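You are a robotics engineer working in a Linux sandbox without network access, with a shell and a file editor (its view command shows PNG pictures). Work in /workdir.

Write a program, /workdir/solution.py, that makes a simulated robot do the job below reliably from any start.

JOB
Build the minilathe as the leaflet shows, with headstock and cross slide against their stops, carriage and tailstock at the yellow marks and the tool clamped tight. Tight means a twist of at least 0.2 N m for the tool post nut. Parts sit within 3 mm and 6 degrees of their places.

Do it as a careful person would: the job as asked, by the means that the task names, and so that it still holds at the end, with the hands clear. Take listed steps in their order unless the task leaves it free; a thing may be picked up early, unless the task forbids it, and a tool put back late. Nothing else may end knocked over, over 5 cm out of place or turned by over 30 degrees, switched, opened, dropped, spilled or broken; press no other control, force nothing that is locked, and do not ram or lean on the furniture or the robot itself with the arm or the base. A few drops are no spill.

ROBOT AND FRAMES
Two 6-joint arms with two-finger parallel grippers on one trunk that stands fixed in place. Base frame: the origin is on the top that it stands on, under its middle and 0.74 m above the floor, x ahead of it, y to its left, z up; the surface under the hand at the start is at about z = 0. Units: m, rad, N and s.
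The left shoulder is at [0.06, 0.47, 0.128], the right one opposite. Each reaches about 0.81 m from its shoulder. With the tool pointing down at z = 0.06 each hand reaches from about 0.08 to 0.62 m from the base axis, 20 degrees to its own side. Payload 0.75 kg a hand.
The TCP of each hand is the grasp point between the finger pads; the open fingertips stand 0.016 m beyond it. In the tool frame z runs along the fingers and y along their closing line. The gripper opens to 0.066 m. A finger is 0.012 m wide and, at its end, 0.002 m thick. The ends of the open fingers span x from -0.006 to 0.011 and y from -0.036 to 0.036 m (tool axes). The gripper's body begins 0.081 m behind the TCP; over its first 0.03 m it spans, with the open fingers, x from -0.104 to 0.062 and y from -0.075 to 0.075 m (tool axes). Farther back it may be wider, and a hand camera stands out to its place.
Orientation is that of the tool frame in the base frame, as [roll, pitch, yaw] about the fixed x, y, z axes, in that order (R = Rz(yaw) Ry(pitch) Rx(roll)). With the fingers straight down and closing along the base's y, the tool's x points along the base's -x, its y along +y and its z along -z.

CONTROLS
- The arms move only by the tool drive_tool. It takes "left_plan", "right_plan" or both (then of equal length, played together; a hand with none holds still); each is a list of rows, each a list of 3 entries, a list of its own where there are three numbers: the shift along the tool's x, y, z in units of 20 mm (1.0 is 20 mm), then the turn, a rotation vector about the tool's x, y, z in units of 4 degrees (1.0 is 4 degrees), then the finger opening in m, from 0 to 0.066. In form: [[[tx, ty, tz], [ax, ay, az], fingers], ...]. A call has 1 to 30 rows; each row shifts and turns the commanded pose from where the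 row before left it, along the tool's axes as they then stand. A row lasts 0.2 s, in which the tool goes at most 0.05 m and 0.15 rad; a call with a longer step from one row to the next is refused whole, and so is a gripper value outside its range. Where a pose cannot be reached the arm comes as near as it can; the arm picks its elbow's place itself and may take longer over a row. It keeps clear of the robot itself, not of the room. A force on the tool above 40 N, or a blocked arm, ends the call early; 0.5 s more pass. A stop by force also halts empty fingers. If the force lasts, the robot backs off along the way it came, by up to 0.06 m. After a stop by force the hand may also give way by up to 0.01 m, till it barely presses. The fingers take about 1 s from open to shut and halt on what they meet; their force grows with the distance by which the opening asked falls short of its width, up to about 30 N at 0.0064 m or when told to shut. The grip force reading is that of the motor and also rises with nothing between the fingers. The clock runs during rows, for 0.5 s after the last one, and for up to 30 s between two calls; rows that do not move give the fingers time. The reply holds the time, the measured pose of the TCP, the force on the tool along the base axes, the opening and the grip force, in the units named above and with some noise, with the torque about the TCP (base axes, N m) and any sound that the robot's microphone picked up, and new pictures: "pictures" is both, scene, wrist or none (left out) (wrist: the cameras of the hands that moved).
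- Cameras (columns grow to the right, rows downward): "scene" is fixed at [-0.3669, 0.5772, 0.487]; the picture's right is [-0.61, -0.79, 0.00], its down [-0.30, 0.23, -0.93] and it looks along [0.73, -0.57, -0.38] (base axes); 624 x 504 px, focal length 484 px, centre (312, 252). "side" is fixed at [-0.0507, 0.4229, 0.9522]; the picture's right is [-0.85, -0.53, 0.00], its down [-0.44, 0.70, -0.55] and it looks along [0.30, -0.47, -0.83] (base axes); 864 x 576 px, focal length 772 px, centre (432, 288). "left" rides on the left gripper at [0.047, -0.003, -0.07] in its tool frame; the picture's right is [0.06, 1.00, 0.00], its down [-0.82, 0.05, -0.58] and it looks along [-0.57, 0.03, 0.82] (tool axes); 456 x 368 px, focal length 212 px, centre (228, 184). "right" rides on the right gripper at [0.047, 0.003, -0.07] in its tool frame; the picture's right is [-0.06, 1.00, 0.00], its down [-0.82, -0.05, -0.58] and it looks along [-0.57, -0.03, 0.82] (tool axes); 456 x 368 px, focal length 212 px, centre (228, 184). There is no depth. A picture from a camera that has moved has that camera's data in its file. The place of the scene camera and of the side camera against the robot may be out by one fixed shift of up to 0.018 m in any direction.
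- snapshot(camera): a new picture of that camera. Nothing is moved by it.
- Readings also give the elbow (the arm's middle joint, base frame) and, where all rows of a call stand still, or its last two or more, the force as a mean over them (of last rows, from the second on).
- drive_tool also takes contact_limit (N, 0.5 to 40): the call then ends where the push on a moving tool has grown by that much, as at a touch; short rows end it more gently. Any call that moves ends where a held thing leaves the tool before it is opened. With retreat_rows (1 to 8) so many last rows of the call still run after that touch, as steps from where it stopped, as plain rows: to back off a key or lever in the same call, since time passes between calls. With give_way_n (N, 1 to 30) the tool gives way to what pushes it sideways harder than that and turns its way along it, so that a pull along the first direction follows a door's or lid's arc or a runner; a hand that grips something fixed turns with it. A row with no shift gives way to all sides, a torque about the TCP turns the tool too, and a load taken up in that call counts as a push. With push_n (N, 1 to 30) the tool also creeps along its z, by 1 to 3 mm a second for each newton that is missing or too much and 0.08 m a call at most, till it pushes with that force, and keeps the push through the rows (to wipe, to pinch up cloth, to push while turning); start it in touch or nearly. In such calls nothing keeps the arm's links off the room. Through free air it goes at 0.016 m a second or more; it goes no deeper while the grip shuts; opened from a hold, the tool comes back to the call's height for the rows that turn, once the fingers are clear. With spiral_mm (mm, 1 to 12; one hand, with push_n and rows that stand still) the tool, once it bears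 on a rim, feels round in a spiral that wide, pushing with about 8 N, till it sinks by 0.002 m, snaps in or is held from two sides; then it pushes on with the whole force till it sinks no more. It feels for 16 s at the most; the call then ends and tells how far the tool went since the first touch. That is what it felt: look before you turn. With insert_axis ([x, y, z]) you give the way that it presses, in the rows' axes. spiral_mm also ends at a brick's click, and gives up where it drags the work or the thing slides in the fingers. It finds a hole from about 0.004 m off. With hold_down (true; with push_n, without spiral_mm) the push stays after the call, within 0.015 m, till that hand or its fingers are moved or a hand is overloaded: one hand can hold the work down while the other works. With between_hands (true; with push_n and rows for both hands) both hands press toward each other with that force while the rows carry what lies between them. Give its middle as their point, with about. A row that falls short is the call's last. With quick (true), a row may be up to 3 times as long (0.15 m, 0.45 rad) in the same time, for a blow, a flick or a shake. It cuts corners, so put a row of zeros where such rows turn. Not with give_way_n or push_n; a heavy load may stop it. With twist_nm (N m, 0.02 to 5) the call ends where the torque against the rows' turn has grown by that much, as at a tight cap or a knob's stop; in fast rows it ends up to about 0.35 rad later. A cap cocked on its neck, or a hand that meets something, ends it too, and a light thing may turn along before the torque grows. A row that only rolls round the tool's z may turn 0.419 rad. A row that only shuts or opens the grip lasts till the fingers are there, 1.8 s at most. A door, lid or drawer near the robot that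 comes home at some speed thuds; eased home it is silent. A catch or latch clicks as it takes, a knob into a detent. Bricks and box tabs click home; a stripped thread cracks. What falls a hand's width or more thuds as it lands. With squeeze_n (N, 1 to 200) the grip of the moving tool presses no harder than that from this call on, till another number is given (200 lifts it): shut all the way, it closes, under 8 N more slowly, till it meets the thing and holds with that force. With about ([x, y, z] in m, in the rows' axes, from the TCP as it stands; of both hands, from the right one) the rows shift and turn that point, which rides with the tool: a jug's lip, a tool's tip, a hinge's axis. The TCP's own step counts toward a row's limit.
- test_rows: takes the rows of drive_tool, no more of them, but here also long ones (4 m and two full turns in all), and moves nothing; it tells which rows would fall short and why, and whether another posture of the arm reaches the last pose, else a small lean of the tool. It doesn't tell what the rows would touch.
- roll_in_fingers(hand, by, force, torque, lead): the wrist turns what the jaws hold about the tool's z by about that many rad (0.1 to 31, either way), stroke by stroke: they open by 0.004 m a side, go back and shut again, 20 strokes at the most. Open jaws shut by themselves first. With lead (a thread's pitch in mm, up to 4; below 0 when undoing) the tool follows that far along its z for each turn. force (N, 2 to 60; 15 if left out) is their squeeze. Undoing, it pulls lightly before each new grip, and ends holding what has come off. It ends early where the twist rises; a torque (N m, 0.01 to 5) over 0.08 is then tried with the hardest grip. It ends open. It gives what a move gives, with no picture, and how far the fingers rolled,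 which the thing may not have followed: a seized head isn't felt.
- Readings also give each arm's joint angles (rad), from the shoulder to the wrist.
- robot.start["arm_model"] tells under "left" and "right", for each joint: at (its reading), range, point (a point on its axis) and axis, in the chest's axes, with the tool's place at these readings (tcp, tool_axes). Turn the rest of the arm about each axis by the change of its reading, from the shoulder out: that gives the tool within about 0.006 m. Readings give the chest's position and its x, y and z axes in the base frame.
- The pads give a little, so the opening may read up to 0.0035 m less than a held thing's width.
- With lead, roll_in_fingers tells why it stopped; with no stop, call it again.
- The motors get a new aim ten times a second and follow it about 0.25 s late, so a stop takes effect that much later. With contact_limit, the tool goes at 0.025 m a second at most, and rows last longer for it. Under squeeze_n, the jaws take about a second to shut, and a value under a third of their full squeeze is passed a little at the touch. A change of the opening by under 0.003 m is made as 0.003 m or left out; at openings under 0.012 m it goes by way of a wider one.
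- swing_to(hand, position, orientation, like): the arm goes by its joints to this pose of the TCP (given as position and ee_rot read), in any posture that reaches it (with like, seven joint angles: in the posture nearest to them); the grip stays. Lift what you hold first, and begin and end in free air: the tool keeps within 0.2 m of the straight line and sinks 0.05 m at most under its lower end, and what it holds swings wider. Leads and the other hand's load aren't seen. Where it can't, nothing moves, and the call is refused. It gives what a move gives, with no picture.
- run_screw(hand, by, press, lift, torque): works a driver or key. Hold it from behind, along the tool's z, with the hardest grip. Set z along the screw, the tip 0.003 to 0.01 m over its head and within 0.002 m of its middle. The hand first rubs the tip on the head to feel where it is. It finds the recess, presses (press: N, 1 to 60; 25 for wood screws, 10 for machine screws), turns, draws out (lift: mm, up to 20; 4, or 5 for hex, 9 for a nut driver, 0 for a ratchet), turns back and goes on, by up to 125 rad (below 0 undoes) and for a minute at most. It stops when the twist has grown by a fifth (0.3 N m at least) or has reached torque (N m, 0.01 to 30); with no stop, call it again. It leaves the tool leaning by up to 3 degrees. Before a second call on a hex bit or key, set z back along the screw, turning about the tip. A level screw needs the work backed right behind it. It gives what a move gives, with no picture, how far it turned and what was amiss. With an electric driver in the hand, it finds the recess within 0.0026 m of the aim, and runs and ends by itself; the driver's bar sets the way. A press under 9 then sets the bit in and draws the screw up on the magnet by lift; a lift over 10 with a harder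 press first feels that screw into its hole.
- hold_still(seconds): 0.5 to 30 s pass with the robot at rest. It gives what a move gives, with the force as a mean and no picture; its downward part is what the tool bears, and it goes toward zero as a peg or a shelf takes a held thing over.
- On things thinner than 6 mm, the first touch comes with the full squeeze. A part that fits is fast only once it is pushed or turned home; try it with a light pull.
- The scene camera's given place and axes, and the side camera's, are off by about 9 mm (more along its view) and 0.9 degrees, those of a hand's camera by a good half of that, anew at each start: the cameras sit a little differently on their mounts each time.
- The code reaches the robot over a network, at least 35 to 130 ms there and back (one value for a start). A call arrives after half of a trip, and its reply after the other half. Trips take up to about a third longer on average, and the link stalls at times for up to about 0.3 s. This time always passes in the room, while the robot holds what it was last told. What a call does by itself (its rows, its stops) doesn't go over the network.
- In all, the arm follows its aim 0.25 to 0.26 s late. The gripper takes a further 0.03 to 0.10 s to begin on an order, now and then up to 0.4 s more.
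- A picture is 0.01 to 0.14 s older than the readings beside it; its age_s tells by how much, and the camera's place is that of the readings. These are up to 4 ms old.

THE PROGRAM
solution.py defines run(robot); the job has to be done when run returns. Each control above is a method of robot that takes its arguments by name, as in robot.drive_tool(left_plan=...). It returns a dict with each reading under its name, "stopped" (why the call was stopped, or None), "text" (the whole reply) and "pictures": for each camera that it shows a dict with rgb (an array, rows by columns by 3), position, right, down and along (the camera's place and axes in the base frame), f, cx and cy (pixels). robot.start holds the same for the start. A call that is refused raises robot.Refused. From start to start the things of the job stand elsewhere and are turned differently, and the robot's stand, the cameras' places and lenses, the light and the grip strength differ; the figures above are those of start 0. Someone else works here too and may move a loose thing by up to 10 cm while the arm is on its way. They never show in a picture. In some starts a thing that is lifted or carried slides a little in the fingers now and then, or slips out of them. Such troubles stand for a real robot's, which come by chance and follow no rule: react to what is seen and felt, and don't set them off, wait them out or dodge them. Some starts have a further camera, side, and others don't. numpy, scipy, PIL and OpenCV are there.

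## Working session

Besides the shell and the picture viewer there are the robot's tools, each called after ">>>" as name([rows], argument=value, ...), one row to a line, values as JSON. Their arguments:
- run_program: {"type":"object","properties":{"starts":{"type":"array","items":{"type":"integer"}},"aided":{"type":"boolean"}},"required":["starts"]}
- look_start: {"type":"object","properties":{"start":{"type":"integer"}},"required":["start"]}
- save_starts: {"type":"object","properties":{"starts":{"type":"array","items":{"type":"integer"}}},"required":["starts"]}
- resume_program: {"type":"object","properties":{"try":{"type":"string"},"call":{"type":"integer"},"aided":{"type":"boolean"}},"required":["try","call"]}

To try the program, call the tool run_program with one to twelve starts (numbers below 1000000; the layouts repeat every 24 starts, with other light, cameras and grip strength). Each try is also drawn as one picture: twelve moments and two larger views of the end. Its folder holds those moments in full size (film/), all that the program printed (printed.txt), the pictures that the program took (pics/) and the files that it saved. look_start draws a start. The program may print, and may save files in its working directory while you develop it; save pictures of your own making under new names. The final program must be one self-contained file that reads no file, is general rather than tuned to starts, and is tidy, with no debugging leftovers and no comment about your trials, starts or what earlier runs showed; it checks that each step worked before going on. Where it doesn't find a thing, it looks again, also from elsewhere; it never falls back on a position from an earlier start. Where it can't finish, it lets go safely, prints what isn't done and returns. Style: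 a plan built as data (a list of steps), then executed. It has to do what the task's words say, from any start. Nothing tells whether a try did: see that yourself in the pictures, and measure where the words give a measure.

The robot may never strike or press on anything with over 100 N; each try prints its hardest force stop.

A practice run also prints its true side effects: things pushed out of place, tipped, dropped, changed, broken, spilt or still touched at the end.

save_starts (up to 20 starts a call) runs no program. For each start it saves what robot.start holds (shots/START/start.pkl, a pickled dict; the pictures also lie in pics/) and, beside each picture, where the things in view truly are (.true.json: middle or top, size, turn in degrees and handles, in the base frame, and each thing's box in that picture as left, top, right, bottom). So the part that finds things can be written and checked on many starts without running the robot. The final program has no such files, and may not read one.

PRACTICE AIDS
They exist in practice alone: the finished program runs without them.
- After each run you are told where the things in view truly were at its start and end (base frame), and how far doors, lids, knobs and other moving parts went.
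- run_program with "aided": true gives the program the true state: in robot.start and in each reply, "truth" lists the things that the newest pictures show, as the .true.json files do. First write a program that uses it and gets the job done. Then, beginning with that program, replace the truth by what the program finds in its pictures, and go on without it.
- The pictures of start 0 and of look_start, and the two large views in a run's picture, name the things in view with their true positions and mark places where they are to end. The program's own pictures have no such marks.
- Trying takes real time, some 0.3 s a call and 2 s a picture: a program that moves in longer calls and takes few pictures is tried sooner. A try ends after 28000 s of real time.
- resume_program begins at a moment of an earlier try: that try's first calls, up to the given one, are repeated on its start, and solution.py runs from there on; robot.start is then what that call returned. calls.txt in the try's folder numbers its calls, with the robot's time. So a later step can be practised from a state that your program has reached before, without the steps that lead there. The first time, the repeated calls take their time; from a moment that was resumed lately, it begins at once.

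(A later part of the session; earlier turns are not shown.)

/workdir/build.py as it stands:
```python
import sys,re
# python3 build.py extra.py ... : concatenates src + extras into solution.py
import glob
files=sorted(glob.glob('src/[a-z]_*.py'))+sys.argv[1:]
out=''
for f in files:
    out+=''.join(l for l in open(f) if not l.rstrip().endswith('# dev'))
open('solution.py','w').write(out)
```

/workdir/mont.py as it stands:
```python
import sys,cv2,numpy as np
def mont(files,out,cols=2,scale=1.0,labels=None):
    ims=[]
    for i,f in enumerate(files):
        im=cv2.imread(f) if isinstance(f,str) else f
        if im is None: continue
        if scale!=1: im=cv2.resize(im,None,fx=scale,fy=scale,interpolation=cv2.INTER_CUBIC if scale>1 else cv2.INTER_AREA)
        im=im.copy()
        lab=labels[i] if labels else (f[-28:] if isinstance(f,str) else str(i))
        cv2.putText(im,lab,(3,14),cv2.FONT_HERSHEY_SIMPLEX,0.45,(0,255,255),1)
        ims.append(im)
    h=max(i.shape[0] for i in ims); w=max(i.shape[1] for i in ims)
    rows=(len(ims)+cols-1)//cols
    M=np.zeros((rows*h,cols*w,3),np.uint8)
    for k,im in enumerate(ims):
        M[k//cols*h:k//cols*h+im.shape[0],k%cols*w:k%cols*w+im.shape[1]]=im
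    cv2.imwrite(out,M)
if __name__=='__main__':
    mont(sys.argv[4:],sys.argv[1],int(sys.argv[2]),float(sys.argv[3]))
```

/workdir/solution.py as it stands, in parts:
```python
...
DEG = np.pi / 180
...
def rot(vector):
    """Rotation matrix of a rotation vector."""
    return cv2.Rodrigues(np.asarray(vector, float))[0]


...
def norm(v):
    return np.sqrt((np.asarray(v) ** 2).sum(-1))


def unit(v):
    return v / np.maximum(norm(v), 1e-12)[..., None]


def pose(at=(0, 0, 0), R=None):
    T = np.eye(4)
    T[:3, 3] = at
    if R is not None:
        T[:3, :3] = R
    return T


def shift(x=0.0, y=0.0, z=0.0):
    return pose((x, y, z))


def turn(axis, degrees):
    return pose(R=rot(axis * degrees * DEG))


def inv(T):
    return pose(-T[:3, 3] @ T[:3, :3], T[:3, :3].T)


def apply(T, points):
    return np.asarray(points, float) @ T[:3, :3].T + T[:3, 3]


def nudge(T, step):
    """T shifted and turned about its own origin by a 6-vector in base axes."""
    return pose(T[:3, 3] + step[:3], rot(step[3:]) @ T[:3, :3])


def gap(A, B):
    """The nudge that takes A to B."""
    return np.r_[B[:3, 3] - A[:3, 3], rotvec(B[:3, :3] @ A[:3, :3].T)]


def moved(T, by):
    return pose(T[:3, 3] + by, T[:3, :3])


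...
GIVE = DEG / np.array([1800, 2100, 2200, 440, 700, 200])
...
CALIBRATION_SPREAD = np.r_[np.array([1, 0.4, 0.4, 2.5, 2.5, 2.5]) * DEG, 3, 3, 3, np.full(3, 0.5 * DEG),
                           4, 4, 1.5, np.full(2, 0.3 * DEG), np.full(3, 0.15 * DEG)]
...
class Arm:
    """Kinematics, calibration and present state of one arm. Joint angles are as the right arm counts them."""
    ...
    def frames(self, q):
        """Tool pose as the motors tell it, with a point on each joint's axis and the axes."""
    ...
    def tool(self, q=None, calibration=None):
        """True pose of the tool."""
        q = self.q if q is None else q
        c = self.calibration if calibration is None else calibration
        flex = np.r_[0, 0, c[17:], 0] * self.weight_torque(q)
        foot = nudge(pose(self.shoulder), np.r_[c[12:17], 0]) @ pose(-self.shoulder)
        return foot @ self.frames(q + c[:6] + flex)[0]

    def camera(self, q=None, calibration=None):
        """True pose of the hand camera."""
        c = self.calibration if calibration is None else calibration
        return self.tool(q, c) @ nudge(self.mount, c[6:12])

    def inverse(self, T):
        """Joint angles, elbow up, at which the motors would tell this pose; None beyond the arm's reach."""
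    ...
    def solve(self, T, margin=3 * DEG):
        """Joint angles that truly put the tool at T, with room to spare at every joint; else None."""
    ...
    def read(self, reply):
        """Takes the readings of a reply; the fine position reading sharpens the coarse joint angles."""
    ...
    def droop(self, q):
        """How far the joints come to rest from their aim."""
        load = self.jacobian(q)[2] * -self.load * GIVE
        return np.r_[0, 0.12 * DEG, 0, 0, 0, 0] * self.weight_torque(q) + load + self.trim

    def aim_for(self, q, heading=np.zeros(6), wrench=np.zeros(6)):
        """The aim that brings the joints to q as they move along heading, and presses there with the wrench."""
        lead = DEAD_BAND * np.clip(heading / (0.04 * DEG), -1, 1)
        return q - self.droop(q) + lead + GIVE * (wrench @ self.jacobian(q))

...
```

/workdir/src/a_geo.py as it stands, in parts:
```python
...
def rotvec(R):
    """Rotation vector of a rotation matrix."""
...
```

```bash
cd /workdir && ls -t v | head -40; ls start0/pics; cat devlib.py | head -80
```

```text
a.png
m.png
b.png
000_left.json
000_left.png
000_right.json
000_right.png
000_scene.json
000_scene.png
000_side.json
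000_side.png
import numpy as np, pickle, json, time
from scipy.spatial.transform import Rotation as Rot
np.set_printoptions(precision=4,suppress=True,linewidth=160)
def rpy(a): return Rot.from_euler('xyz',a).as_matrix()
def rv(v): return Rot.from_rotvec(v).as_matrix()
def logr(R): return Rot.from_matrix(R).as_rotvec()
DOWN=np.diag([-1.,1,-1])
def Rz(a): return rv([0,0,a])
def Ry(a): return rv([0,a,0])
def Rx(a): return rv([a,0,0])
class Dev:
    def __init__(s,robot):
        s.r=robot; s.last=robot.start; s.cmd={}; s.g={}; s.log=[]
        for h in('left','right'):
            s.cmd[h]=s.pose(h); s.g[h]=s.last[h+'_gripper_width']
    def pose(s,h): return np.array(s.last[h+'_position']),rpy(s.last[h+'_ee_rot'])
    def rows(s,h,p,R,g=None,step=0.04,ang=0.12,frm=None):
        p0,R0=frm or s.cmd[h]; p=np.array(p,float)
        w=logr(R0.T@R); n=max(1,int(np.ceil(max(np.linalg.norm(p-p0)/step,np.linalg.norm(w)/ang))))
        rows=[];Rc=R0
        for i in range(n):
            rows.append([(Rc.T@(p-p0)/n/0.02).tolist(),(w/n/np.radians(4)).tolist(),s.g[h] if g is None else g]); Rc=Rc@rv(w/n)
        return rows
    def move(s,h,p,R,g=None,pic=None,step=0.04,ang=0.12,hold=0,**kw):
        rows=s.rows(h,p,R,g,step,ang)
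        if g is not None: s.g[h]=g
        rows+=[[[0,0,0],[0,0,0],s.g[h]]]*hold
        while rows:
            part,rows=rows[:30],rows[30:]
            k=dict(kw)
            if pic and not rows: k['pictures']=pic
            s.last=s.r.drive_tool(**{h+'_plan':part},**k)
            if s.last['stopped']: print('STOP',s.last['stopped']); break
        s.cmd[h]=(np.array(p,float),R)
        s.log.append(s.last)
        return s.last
    def err(s,h):
        p,R=s.pose(h); return np.round((p-s.cmd[h][0])*1000,1),np.round(np.degrees(logr(R@s.cmd[h][1].T)),2)
    def save(s,name='log.pkl'): pickle.dump(s.log,open(name,'wb'))
BASE={'left':np.array([0.06,0.47,0.128]),'right':np.array([0.06,-0.47,0.128])}
SIGN={'left':np.array([-1,1,1,-1,1,-1.]),'right':np.ones(6)}
QLO=np.array([-3.054,-1.815,0.035,-3.054,-1.832,-3.054]);QHI=np.array([3.054,1.2217,3.106,3.054,2.199,3.054])
RT=np.array([[0,0,1.],[0,1,0],[-1,0,0]]).T@np.eye(3)
RT=np.array([[0,0,1.],[0,1,0],[-1,0,0]])
def fk(h,q):
    R1=Rz(q[0]);R2=R1@Ry(q[1]);e=BASE[h]+R2@[0.05955,0,0.3];R3=R2@Ry(q[2]-np.pi/2);w=e+R3[:,0]*0.3
    R=R3@Rx(q[3])@Ry(q[4])@Rx(q[5])@RT
    return w+0.2*R[:,2],R
def ik(h,p,R,margin=0.03):
    w=np.asarray(p)-0.2*R[:,2]-BASE[h];q0=np.arctan2(w[1],w[0]);r=np.hypot(w[0],w[1]);L=np.hypot(0.05955,0.3);d=np.hypot(r,w[2])
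    if d>L+0.3-0.004 or d<0.08: return None
    a0=np.arctan2(0.05955,0.3);A=np.arccos((L*L+d*d-0.09)/(2*L*d));B=np.arccos((L*L+0.09-d*d)/(0.6*L))
    q1=np.arctan2(r,w[2])-A-a0;q2=np.pi-B+a0
    M=(Rz(q0)@Ry(q1+q2-np.pi/2)).T@R@RT.T
    q4=np.arccos(np.clip(M[0,0],-1,1));q3=np.arctan2(M[1,0],-M[2,0]);q5=np.arctan2(M[0,1],M[0,2])
    q=np.array([q0,q1,q2,q3,q4,q5])
    return q if np.all(q>QLO+margin) and np.all(q<QHI-margin) else None
def joints(r,h): return np.array(r[h+'_joint angles'])[[0,1,3,4,5,6]]*SIGN[h]
def path_rows(poses,g):
    return [[(R0.T@(p1-p0)/0.02).tolist(),(logr(R0.T@R1)/np.radians(4)).tolist(),g] for (p0,R0),(p1,R1) in zip(poses,poses[1:])]
def jpath(h,qs,step=0.04,ang=0.135):
    out=[fk(h,qs[0])]
    for a,b in zip(qs,qs[1:]):
        n=1
        while True:
            P=[fk(h,a+(b-a)*k/n) for k in range(n+1)]
            if all(np.linalg.norm(u[0]-v[0])<step and np.linalg.norm(logr(u[1].T@v[1]))<ang for u,v in zip(P,P[1:])): break
            n+=1
        out+=P[1:]
    return out
def jmove(s,h,qs,pic=None,hold=2,g=None,**kw):
    if g is not None: s.g[h]=g
    q0=ik(h,*s.cmd[h],margin=-1); P=jpath(h,[q0]+list(qs)); rows=path_rows(P,s.g[h])+[[[0,0,0],[0,0,0],s.g[h]]]*hold
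    while rows:
        part,rows=rows[:30],rows[30:];k=dict(kw)
        if pic and not rows:k['pictures']=pic
        s.last=s.r.drive_tool(**{h+'_plan':part},**k)
        if s.last['stopped'] or 'out of reach' in s.last['text']: print('STOP',s.last['stopped'],[l for l in s.last['text'].split('\n') if 'reach' in l]); s.cmd[h]=s.pose(h); s.last['bad']=1; break
    else: s.cmd[h]=P[-1]
    s.last['cmd']=dict(s.cmd); s.last['hand']=h; s.log.append(s.last); return s.last
```

View /workdir/start0/pics/000_side.png

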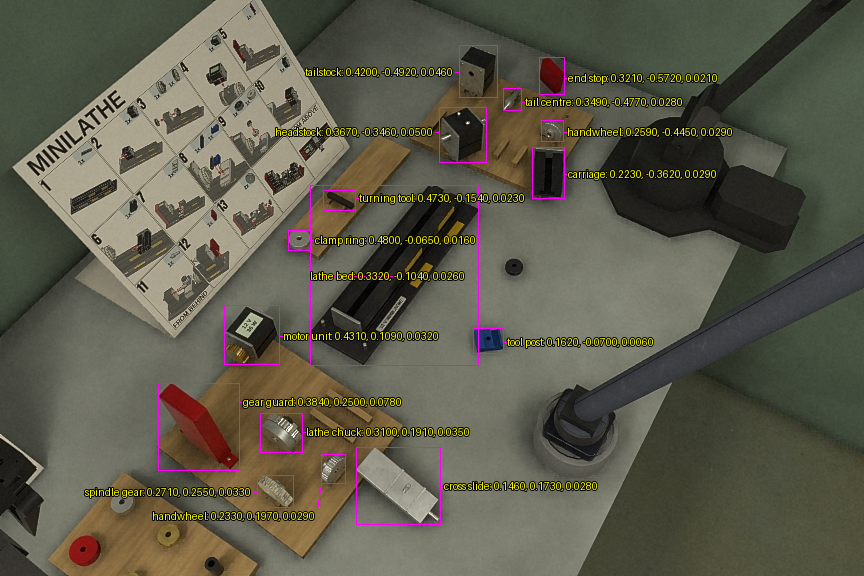

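```bash
cd /workdir && cat t3.py | head -70; python3 - <<'E'
import pickle,numpy as np
from ba import *
pics,things,P=pickle.load(open('ba1.pkl','rb'))
for t in things: print(t.name,t.T[:3,3],np.degrees(rotvec(t.T)),'x',t.T[:3,0],'z',t.T[:3,2])
E
```

```text
from ba import *
import devlib as D
np.set_printoptions(precision=2,suppress=True,linewidth=170)
from scipy.optimize import least_squares
pics,things,P=pickle.load(open('ba1.pkl','rb'))
def FK(h,q): p,R=D.fk(h,q);return pose(p*1000,R)
def axes(h,q):
    R1=D.Rz(q[0]);R2=R1@D.Ry(q[1]);b=D.BASE[h];e=b+R2@[0.05955,0,0.3];R3=R2@D.Ry(q[2]-np.pi/2);w=e+R3[:,0]*0.3;R4=R3@D.Rx(q[3]);R5=R4@D.Ry(q[4])
    return np.array([b,b,e,w,w,w]),np.array([Z,R1[:,1],R1[:,1],R3[:,0],R4[:,1],R5[:,0]])
def grav(h,q):
    O,A=axes(h,q);p,R=D.fk(h,q);ms=[(0.8,O[1]*.3+O[2]*.7,1),(0.75,(O[2]+O[3])/2,2),(0.8,O[3]+R[:,2]*0.09-R[:,0]*0.01,5)]
    return np.array([sum(np.cross(c-O[j],[0,0,-9.8*m])@A[j] for m,c,k in ms if k>=j) for j in range(6)])
for h in('right','left'):
    pp=[p for p in pics if p.r['hand']==h and p.i not in(32,)];Q=[];M=[];TR=[];QC=[]
    for p in pp:
        Tr=pose(np.array(p.r[h+'_position'])*1000,D.rpy(p.r[h+'_ee_rot']));Q.append(D.ik(h,Tr[:3,3]/1000,Tr[:3,:3],-1));M.append(inv(Tr)@p.T0);TR.append(Tr);QC.append(D.ik(h,*p.r['cmd'][h],-1))
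    A=np.concatenate([np.c_[T[:3,:3],np.eye(3)] for T in TR]);b=np.concatenate([p.T0[:3,3]-T[:3,3] for p,T in zip(pp,TR)]);x=np.linalg.lstsq(A,b)[0];print(h,'reported mount + world shift',x,np.std(A@x-b))
    M0=M[0].copy();M0[:3,3]=x[:3];G=[grav(h,q) for q in Q]
    for name,use in(('offs+mount',12),('+base shift',15),('+grav',19),('+base tilt',21),('+cmd',27)):
        def res(y,prior=True):
            x=np.zeros(27);x[:use]=y;out=[]
            for q,qc,g,p in zip(Q,QC,G,pp):
                dq=x[:6]+np.r_[0,x[15:19],0]*g+x[21:27]*(qc-q);B=pose(D.BASE[h]*1000);T=nudge(B,np.r_[x[12:15],x[19:21],0])@inv(B)@FK(h,q+dq)@nudge(M0,x[6:12]);out.append(gap(T,p.T)*[1,1,1,200,200,200])
            return np.concatenate(out+[x[6:12]/np.array([8,8,8,.03,.03,.03]),x[12:15]/20]) if prior else np.array(out)
        s=least_squares(res,np.zeros(use),loss='soft_l1',f_scale=.5);r=res(s.x,False);x=np.zeros(27);x[:use]=s.x
        print(name,'mad',1.48*np.median(np.abs(r),0)*np.repeat([1,1/200/DEG],3),'q',x[:6]/DEG,'m',x[6:9],x[9:12]/DEG,'b',x[12:15],'g',x[15:19]/DEG,'t',x[19:21]/DEG,'c',x[21:])
bed [ 332.03 -104.28   -0.57] [ -0.03   0.04 -90.  ] x [-0. -1. -0.] z [ 0. -0.  1.]
headstock [ 367.47 -346.51   22.96] [ 0.07  0.03 63.94] x [0.44 0.9  0.  ] z [ 0. -0.  1.]
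gear [270.82 247.72  32.69] [-65.92  71.87  68.34] x [-0.03  0.   -1.  ] z [0.06 1.   0.  ]
motor [431.94 100.76  11.89] [ -0.02   0.03 -87.64] x [ 0.04 -1.   -0.  ] z [ 0. -0.  1.]
guard [384.27 250.15  11.77] [  0.02  -0.1  -93.14] x [-0.05 -1.    0.  ] z [-0.  0.  1.]
chuck [310.59 205.7   34.92] [ 71.82  67.58 -71.71] x [ 0. -0. -1.] z [-0.06 -1.   -0.  ]
carriage [ 222.24 -360.63   22.96] [   0.06    0.11 -155.15] x [-0.91 -0.42 -0.  ] z [-0. -0.  1.]
slide [157.16 171.73  15.  ] [  8.94  -9.94 -94.97] x [-0.09 -1.    0.  ] z [-0.2   0.02  0.98]
post [162.33 -69.96  -0.22] [ 0.    0.   39.73] x [ 0.77  0.64 -0.  ] z [ 0. -0.  1.]
tool [ 472.93 -154.53   18.69] [  0.01  -0.04 -90.72] x [-0.01 -1.    0.  ] z [-0.  0.  1.]
ring [480.33 -65.43  11.72] [   0.03    0.01 -146.  ] x [-0.83 -0.56 -0.  ] z [-0. -0.  1.]
tailstock [ 419.58 -483.98   23.67] [  0.11   0.1  -88.6 ] x [ 0.02 -1.   -0.  ] z [-0. -0.  1.]
centre [ 350.2  -502.71   27.44] [-70.89  68.36  69.72] x [ 0.01 -0.01 -1.  ] z [-0.03  1.   -0.01]
stop [ 321.24 -571.85   -0.31] [   0.03    0.03 -117.06] x [-0.45 -0.89 -0.  ] z [-0. -0.  1.]
wheel [240.57 196.81  28.9 ] [-126.45    3.93  125.52] x [ 0.01 -0.01 -1.  ] z [-1.    0.05 -0.01]
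wheel [ 258.65 -437.52   28.94] [ 67.63  68.75 -68.06] x [ 0.01 -0.02 -1.  ] z [ 0.03 -1.    0.02]
tray1 [318.   192.58   0.  ] [-0.01  0.   -3.29] x [ 1.   -0.06 -0.  ] z [0. 0. 1.]
tray2 [ 338.52 -431.33    0.  ] [-0.   0.   1.4] x [ 1.    0.02 -0.  ] z [0. 0. 1.]
tray3 [ 472.42 -182.66   -0.  ] [-0.01  0.   -0.63] x [ 1.   -0.01 -0.  ] z [0. 0. 1.]
nut [ 189.31 -193.53   -0.08] [-0.02 -0.01  0.  ] x [1. 0. 0.] z [-0.  0.  1.]
```

```bash
cd /workdir && cat > t5.py <<'E'
from ba import *
from src.d_arm import *
from scipy.optimize import least_squares
pics,things,P=pickle.load(open('ba1.pkl','rb'))
st=pickle.load(open('shots/0/start.pkl','rb'))
out='CAL0={'
for h in('right','left'):
    A=Arm(h,st);pp=[p for p in pics if p.r['hand']==h and p.i!=32];Q=[]
    for p in pp: A.read(p.r);Q.append(A.q)
    def res(c): return np.concatenate([gap(A.camera(q,c),p.T)*[1,1,1,200,200,200] for q,p in zip(Q,pp)]+[c/CALIBRATION_SPREAD*0.3])
    s=least_squares(res,np.zeros(20),loss='soft_l1',f_scale=.5,x_scale=CALIBRATION_SPREAD);print(h,s.x/CALIBRATION_SPREAD,1.48*np.median(np.abs(s.fun[:-20].reshape(-1,6)),0))
    out+=f"'{h}':{np.round(s.x,5).tolist()},"
out+='}\nPOSE0={'
for t in things: out+=f"'{t.name}{'2' if t.name=='wheel' and t.T[1,3]<0 else ''}':pose({np.round(t.T[:3,3],2).tolist()},rot({np.round(rotvec(t.T),4).tolist()})),\n"
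open('cal0.py','w').write(out+'}\n')
E
OMP_NUM_THREADS=1 python3 t5.py
cat > exlib.py <<'E'

import pickle,time
np.set_printoptions(precision=2,suppress=True,linewidth=170)
GIVE[:]=DEG/np.array([1800,4500,4300,440,700,200])
DOWN=turn(Y,180)
class Rig:
    def __init__(s,robot):
        s.r=robot;s.A={h:Arm(h,robot.start) for h in('left','right')};s.log=[];s.last=robot.start
        for h,a in s.A.items(): a.calibration=np.array(CAL0[h]);a.fingers=min(a.width,66)
    def drive(s,a,aims,tag='',**kw):
        rows,poses=a.rows(aims)
        for i in range(0,len(rows),30):
            r=s.r.drive_tool(**{a.name+'_plan':rows[i:i+30]},**kw)
            if r['stopped'] or 'out of reach' in r['text']: break
        a.aim=poses[-1];s.took(r,tag,a,aims=aims)
        if r['stopped'] or 'out of reach' in r['text']: print(tag,'STOP',r['stopped'],[l for l in r['text'].split('\n') if 'reach' in l]);a.aim=a.frames(a.q)[0];a.trim=a.trim*0-a.droop(a.q)+a.trim
        return r
    def took(s,r,tag,a,**kw):
        for b in s.A.values(): b.read(r)
        s.last=r;s.log.append(dict(r,tag=tag,hand=a.name,q={h:b.q for h,b in s.A.items()},**kw))
        snd=[l for l in r['text'].split('\n') if 'sound' in l or 'heard' in l]
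        if snd: print(tag,snd)
    def q(s,a,T):
        q=a.solve(T)
        if q is None: raise RuntimeError('no ik '+str(T))
        return q
    def go(s,a,*Ts,tag='go',**kw):
        qs=[s.q(a,T) for T in Ts];aims=[a.aim_for(q,q-p) for p,q in zip([a.q]+qs,qs)]
        return s.step(a,qs[-1],aims,tag,**kw)
    def step(s,a,q,aims,tag,learn=0.8,**kw):
        q0=a.q;r=s.drive(a,aims+[aims[-1]]*2+[a.aim_for(q)],tag,**kw)
        if not r['stopped'] and 'out of reach' not in r['text']: a.trim=a.trim+learn*(a.q-q)
        s.log[-1]['goal']=q;s.log[-1]['trim']=a.trim;return r
    def line(s,a,T,step=12,tag='line',**kw):
        T0=a.tool();g=gap(T0,T);n=int(max(np.ceil(norm(g[:3])/step),np.ceil(norm(g[3:])/0.1),1))
        return s.go(a,*[nudge(T0,g*(k+1)/n) for k in range(n)],tag=tag,**kw)
    def settle(s,a,T,tol=0.4,n=5):
        E=[]
        for k in range(n):
            e=gap(a.tool(),T);E.append(round(norm(e[:3]),2))
            if norm(e[:3])<tol: break
            s.go(a,T,tag='settle')
        print('settle',E,gap(a.tool(),T)*np.repeat([1,1/DEG],3))
    def grip(s,a,w,**kw):
        a.fingers=w;row=[[0,0,0],[0,0,0],w/1000];r=s.r.drive_tool(**{a.name+'_plan':[row]*2},**kw);s.took(r,'grip',a);print('grip',w,'->',a.width,a.squeeze);return r
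    def pic(s,a,tag):
        r=s.r.hold_still(seconds=0.5);p=s.r.snapshot(camera=a.name);r['pictures']=p['pictures'];s.took(r,tag,a)
    def look(s,a,target,direction,dist,high=0):
        best=None;d=unit(np.array(direction,float))
        for roll in range(0,360,10):
            x=unit(np.cross(d,Z+X*.01));C=pose(np.array(target)-d*dist,np.c_[x,np.cross(d,x),d])@turn(Z,roll)@turn(X,high);T=C@inv(a.camera())@a.tool();q=a.solve(T)
            if q is not None:
                c=abs(q[3])+.3*abs(q[5])+(T[2,2]+1)*2
                if best is None or c<best[0]: best=c,T
        s.go(a,best[1]);return best[1]
    def save(s): pickle.dump(s.log,open('log.pkl','wb'))
def run(robot):
    R=Rig(robot)
    try: main(R,R.A['left'],R.A['right'])
    finally: R.save()
def pick(R,a,T,open_to=66,above=70,**kw):
    R.go(a,moved(a.tool(),Z*max(0,200-a.tool()[2,3])),moved(T,Z*(200-T[2,3])));R.grip(a,open_to);R.line(a,moved(T,Z*above),30);R.settle(a,moved(T,Z*above),1,2);R.line(a,T);R.settle(a,T,0.7,3);R.grip(a,0,**kw)
    return a.tool()
def best_grasp(a,T):
    c=[(abs(q[5]),k) for k,q in enumerate(a.solve(T@turn(Z,180*k)) for k in(0,1)) if q is not None]
    return T@turn(Z,180*min(c)[1])
E
cat > exp2.py <<'E'

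def show(R,a,b,tag,rolls=(0,),dist=135,depth=35):
    sd=1 if a.name=='right' else -1
    T0=a.tool();R.line(a,moved(T0,Z*(200-T0[2,3])),25)
    r=R.r.hold_still(seconds=1);R.took(r,'weigh',a);print(tag,'force',a.force,a.width)
    for k,roll in enumerate(rolls):
        T=shift(300,-20*sd,260)@turn(Z,70*sd)@turn(Y,95)@turn(Z,roll)
        if k==0: R.go(b,shift(300,230*sd,290)@turn(Z,-90*sd)@DOWN)
        R.go(a,T);c=apply(T,(0,0,depth))
        if k==0: R.pic(a,tag+' own')
        R.look(b,c,(0,-sd,-0.45),dist);R.pic(b,tag)
    R.go(b,shift(300,230*sd,290)@turn(Z,-90*sd)@DOWN)
    R.go(a,moved(T0,Z*(200-T0[2,3])));R.line(a,moved(T0,Z*15),25);R.settle(a,moved(T0,Z*15),0.6,3);R.line(a,T0);R.grip(a,66);R.line(a,moved(T0,Z*(200-T0[2,3])),30)
def main(R,L,A):
    for a,b,n,g,d in((A,L,'headstock',shift(0,0,44)@DOWN,45),(A,L,'carriage',shift(0,0,12)@turn(Z,90)@DOWN,15),(A,L,'stop',shift(0,0,30)@turn(Z,90)@DOWN,30),(A,L,'tailstock',shift(0,0,44)@DOWN,45),
        (L,A,'motor',shift(0,0,28)@DOWN,28),(L,A,'slide',shift(0,25,10)@turn(Z,90)@DOWN,15)):
        try:
            pick(R,a,best_grasp(a,POSE0[n]@g));show(R,a,b,n,(0,90,-90),depth=d)
        except (RuntimeError,TypeError,ValueError,R.r.Refused) as e: print(n,'FAILED',e);break
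E
python3 build.py cal0.py exlib.py exp2.py
cat > t6.py <<'E'
import pickle,sys
exec(open('solution.py').read())
st=pickle.load(open('shots/0/start.pkl','rb'))
class Fake:
    Refused=KeyError
    def __init__(s): s.start=st;s.st=dict(st);s.A={h:Arm(h,st) for h in('left','right')};s.st['stopped']=None;s.st['text']=''
    def drive_tool(s,**k):
        for h,a in s.A.items():
            for sh,tu,g in k.get(h+'_plan',[]): a.aim=a.aim@pose(np.array(sh)*20,rot(np.array(tu)*4*DEG));s.st[h+'_gripper_width']=g
            q=a.inverse(a.aim)*a.signs;s.st[h+'_joint angles']=[q[0],q[1],0,*q[2:]];s.st[h+'_position']=a.aim[:3,3]/1000
            from scipy.spatial.transform import Rotation as Ro
            s.st[h+'_ee_rot']=Ro.from_matrix(a.aim[:3,:3]).as_euler('xyz')
        return dict(s.st)
    def hold_still(s,**k): return dict(s.st)
    def roll_in_fingers(s,**k): return dict(s.st)
    def snapshot(s,**k): return dict(pictures={})
Rig.save=lambda s:print('calls',len(s.log))
run(Fake())
E
python3 t6.py | grep -v "^settle\|^grip"
```

```text
right [ 0.62  0.94 -0.12 -0.68 -0.76 -0.62  0.24 -0.4  -1.07  1.09  0.34 -0.06 -1.36  0.14  0.06 -0.13 -1.    0.36  0.61  0.02] [0.27 0.27 0.27 0.26 0.26 0.21]
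left [-1.04  0.28 -0.27  1.21 -0.07 -0.46  1.16  0.75  0.38 -0.21  0.47 -0.19  0.17 -0.57 -0.09  0.37 -1.06  0.74  0.75 -0.07] [0.47 0.3  0.34 0.29 0.45 0.22]
headstock force [-0.5 -1.   0.6] 0.0
carriage force [-0.5 -1.   0.6] 0.0
stop force [-0.5 -1.   0.6] 0.0
tailstock force [-0.5 -1.   0.6] 0.0
motor force [-0.6  0.3 -0.2] 0.0
slide force [-0.6  0.3 -0.2] 0.0
calls 145
```

```bash
cd /workdir && sed -i 's/dist=135/dist=170/' exp2.py && python3 build.py cal0.py exlib.py exp2.py && python3 t6.py | grep -v "^settle\|^grip" | tail -2
```

```text
slide force [-0.6  0.3 -0.2] 0.0
calls 145
```

>>> run_program(starts=[0])

```text
start 0: the program ran to its end; ended at 432 s after 219 calls; force stops 2, the hardest at 40 N; side effects: none; picture: runs/008_start0/film.png
truly, at the start (base frame, m): lathe bed middle [0.332, -0.104, 0.026], turned -90.0 degrees; headstock middle [0.367, -0.346, 0.05], turned 64.0 degrees; spindle gear middle [0.271, 0.255, 0.033], turned -86.0 degrees; motor unit middle [0.431, 0.109, 0.032], turned -88.0 degrees; gear guard middle [0.384, 0.25, 0.078], turned -93.0 degrees; lathe chuck middle [0.31, 0.191, 0.035], turned -100.0 degrees; carriage middle [0.223, -0.362, 0.029], turned -155.0 degrees; cross slide middle [0.146, 0.173, 0.028], turned -95.0 degrees; tool post middle [0.162, -0.07, 0.006], turned 40.0 degrees; turning tool middle [0.473, -0.154, 0.023], turned -91.0 degrees; clamp ring middle [0.48, -0.065, 0.016], turned -146.0 degrees; tailstock middle [0.42, -0.492, 0.046], turned -89.0 degrees; tail centre middle [0.349, -0.477, 0.028], turned 91.0 degrees; end stop middle [0.321, -0.572, 0.021], turned -117.0 degrees; handwheel middle [0.233, 0.197, 0.029], turned -93.0 degrees; handwheel middle [0.259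, -0.445, 0.029], turned -94.0 degrees
truly, at the end (base frame, m): lathe bed middle [0.332, -0.104, 0.026], turned -90.0 degrees; headstock middle [0.366, -0.346, 0.05], turned 64.0 degrees; spindle gear middle [0.271, 0.255, 0.034], turned -36.0 degrees; motor unit middle [0.446, 0.108, 0.029], turned -88.0 degrees; gear guard middle [0.384, 0.25, 0.078], turned -93.0 degrees; lathe chuck middle [0.31, 0.191, 0.035], turned -97.0 degrees; carriage middle [0.223, -0.36, 0.029], turned -155.0 degrees; cross slide middle [0.146, 0.174, 0.028], turned -95.0 degrees; tool post middle [0.162, -0.07, 0.006], turned 40.0 degrees; turning tool middle [0.473, -0.154, 0.023], turned -91.0 degrees; clamp ring middle [0.48, -0.065, 0.016], turned -146.0 degrees; tailstock middle [0.42, -0.492, 0.046], turned -89.0 degrees; tail centre middle [0.349, -0.477, 0.028], turned 91.0 degrees; end stop middle [0.323, -0.57, 0.021], turned -116.0 degrees; handwheel middle [0.233, 0.197, 0.03], turned -93.0 degrees; handwheel middle [0.258, -0.445, 0.03], turned 0.0 degrees
, np.float64(0.76)] [-0.07  0.5   0.09  0.11  0.08  0.04]
grip 0 -> 45.699999999999996 29.5
headstock force [ 2.2  0.7 -4.1] 45.699999999999996
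settle [np.float64(2.71), np.float64(1.26), np.float64(2.51)] [-0.72 -0.31  0.63 -0.06  0.25  0.03]
grip 66 -> 65.8 0.0
grip 66 -> 65.8 0.0
settle [np.float64(1.7), np.float64(1.0)] [-0.92 -0.67  1.79  0.02 -0.21  0.16]
settle [np.float64(0.52)] [-0.07  0.5  -0.12  0.04 -0.   -0.24]
grip 0 -> 43.6 29.9
carriage force [ 0.9 -0.2  0.4] 43.6
settle [np.float64(1.55), np.float64(1.96), np.float64(3.61)] [-1.03 -0.01 -2.57 -0.29  0.72  0.08]
grip 66 -> 65.60000000000001 0.0
grip 66 -> 65.60000000000001 0.0
line STOP stopped in row 4 (right hand): the force on the tool passed its limit at 40 N (the readings are from after the stop); the commanded pose is now the measured one []
settle STOP stopped in row 4 (right hand): the force on the tool passed its limit at 40 N (the readings are from after the stop); the commanded pose is now the measured one []
settle [np.float64(44.38), np.float64(10.5)] [-3.31 -1.88 -3.61  0.04  0.62  0.02]
settle [np.float64(2.89), np.float64(3.14), np.float64(2.7)] [-0.14 -2.78  0.12 -0.04 -0.01 -1.11]
grip 0 -> 13.0 29.9
stop force [-2.2  8.8 -6.8] 13.0
settle [np.float64(1.24), np.float64(0.81), np.float64(0.81)] [-0.45  0.34 -0.13  0.01  0.11 -0.04]
grip 66 -> 66.0 0.0
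grip 66 -> 66.0 0.0
settle [np.float64(2.16), np.float64(2.42)] [ 0.33 -0.66 -0.8  -0.01  0.03 -0.06]
settle [np.float64(2.37), np.float64(1.11), np.float64(1.17)] [ 0.34 -1.53 -0.48 -0.19 -0.19 -0.31]
grip 0 -> 45.8 30.0
tailstock force [ 3.4 -0.5 -2.2] 45.8
settle [np.float64(4.44), np.float64(1.43), np.float64(1.36)] [-0.41  0.04  0.57  0.19  0.08 -0.11]
grip 66 -> 66.0 0.4
grip 66 -> 66.0 0.1
settle [np.float64(5.77), np.float64(1.73)] [-1.59  0.06  1.44  0.19  0.13 -0.31]
settle [np.float64(2.22), np.float64(2.62), np.float64(1.5)] [-0.49 -1.2  -0.12 -0.14 -0.11 -0.23]
grip 0 -> 43.6 29.8
motor force [-7.   7.  -7.7] 43.6
settle [np.float64(3.86), np.float64(2.93), np.float64(5.23)] [ 0.42 -0.62  1.85 -0.25 -0.17  0.04]
grip 66 -> 65.8 1.0
grip 66 -> 65.60000000000001 0.0
settle [np.float64(1.64), np.float64(1.46)] [-0.21 -0.67  1.26 -0.34 -0.   -0.42]
settle [np.float64(1.45), np.float64(0.85), np.float64(0.69)] [ 0.35 -0.51  0.31  0.   -0.12  0.1 ]
grip 0 -> 35.4 29.6
slide force [-1.9  5.2 -4.6] 35.4
settle [np.float64(5.39), np.float64(1.56), np.float64(1.35)] [ 0.88 -0.01 -0.27 -0.32  0.14  0.08]
grip 66 -> 66.0 0.1
```

```bash
cd /workdir && cat > t7.py <<'E'
import pickle,cv2,numpy as np,sys
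L=pickle.load(open('runs/008_start0/log.pkl','rb'))
ims=[]
for i,r in enumerate(L):
    if r.get('pictures') and not r['tag'].endswith('own'):
        p=list(r['pictures'].values())[0];im=(255*(p['rgb'][...,::-1]/255)**0.6).astype(np.uint8)[::-1,::-1]
        im=cv2.resize(im[184-70:184+70,228-80:228+80],None,fx=3.2,fy=3.2,interpolation=cv2.INTER_CUBIC);cv2.putText(im,f"{i} {r['tag']}",(5,20),0,.7,(0,255,255),2);ims.append(im)
cv2.imwrite('v/a.png',np.vstack([np.hstack(ims[i:i+3]) for i in(0,3,6)]));cv2.imwrite('v/b.png',np.vstack([np.hstack(ims[i:i+3]) for i in(9,12,15)]))
E
python3 t7.py
```

```text
(no output)
```

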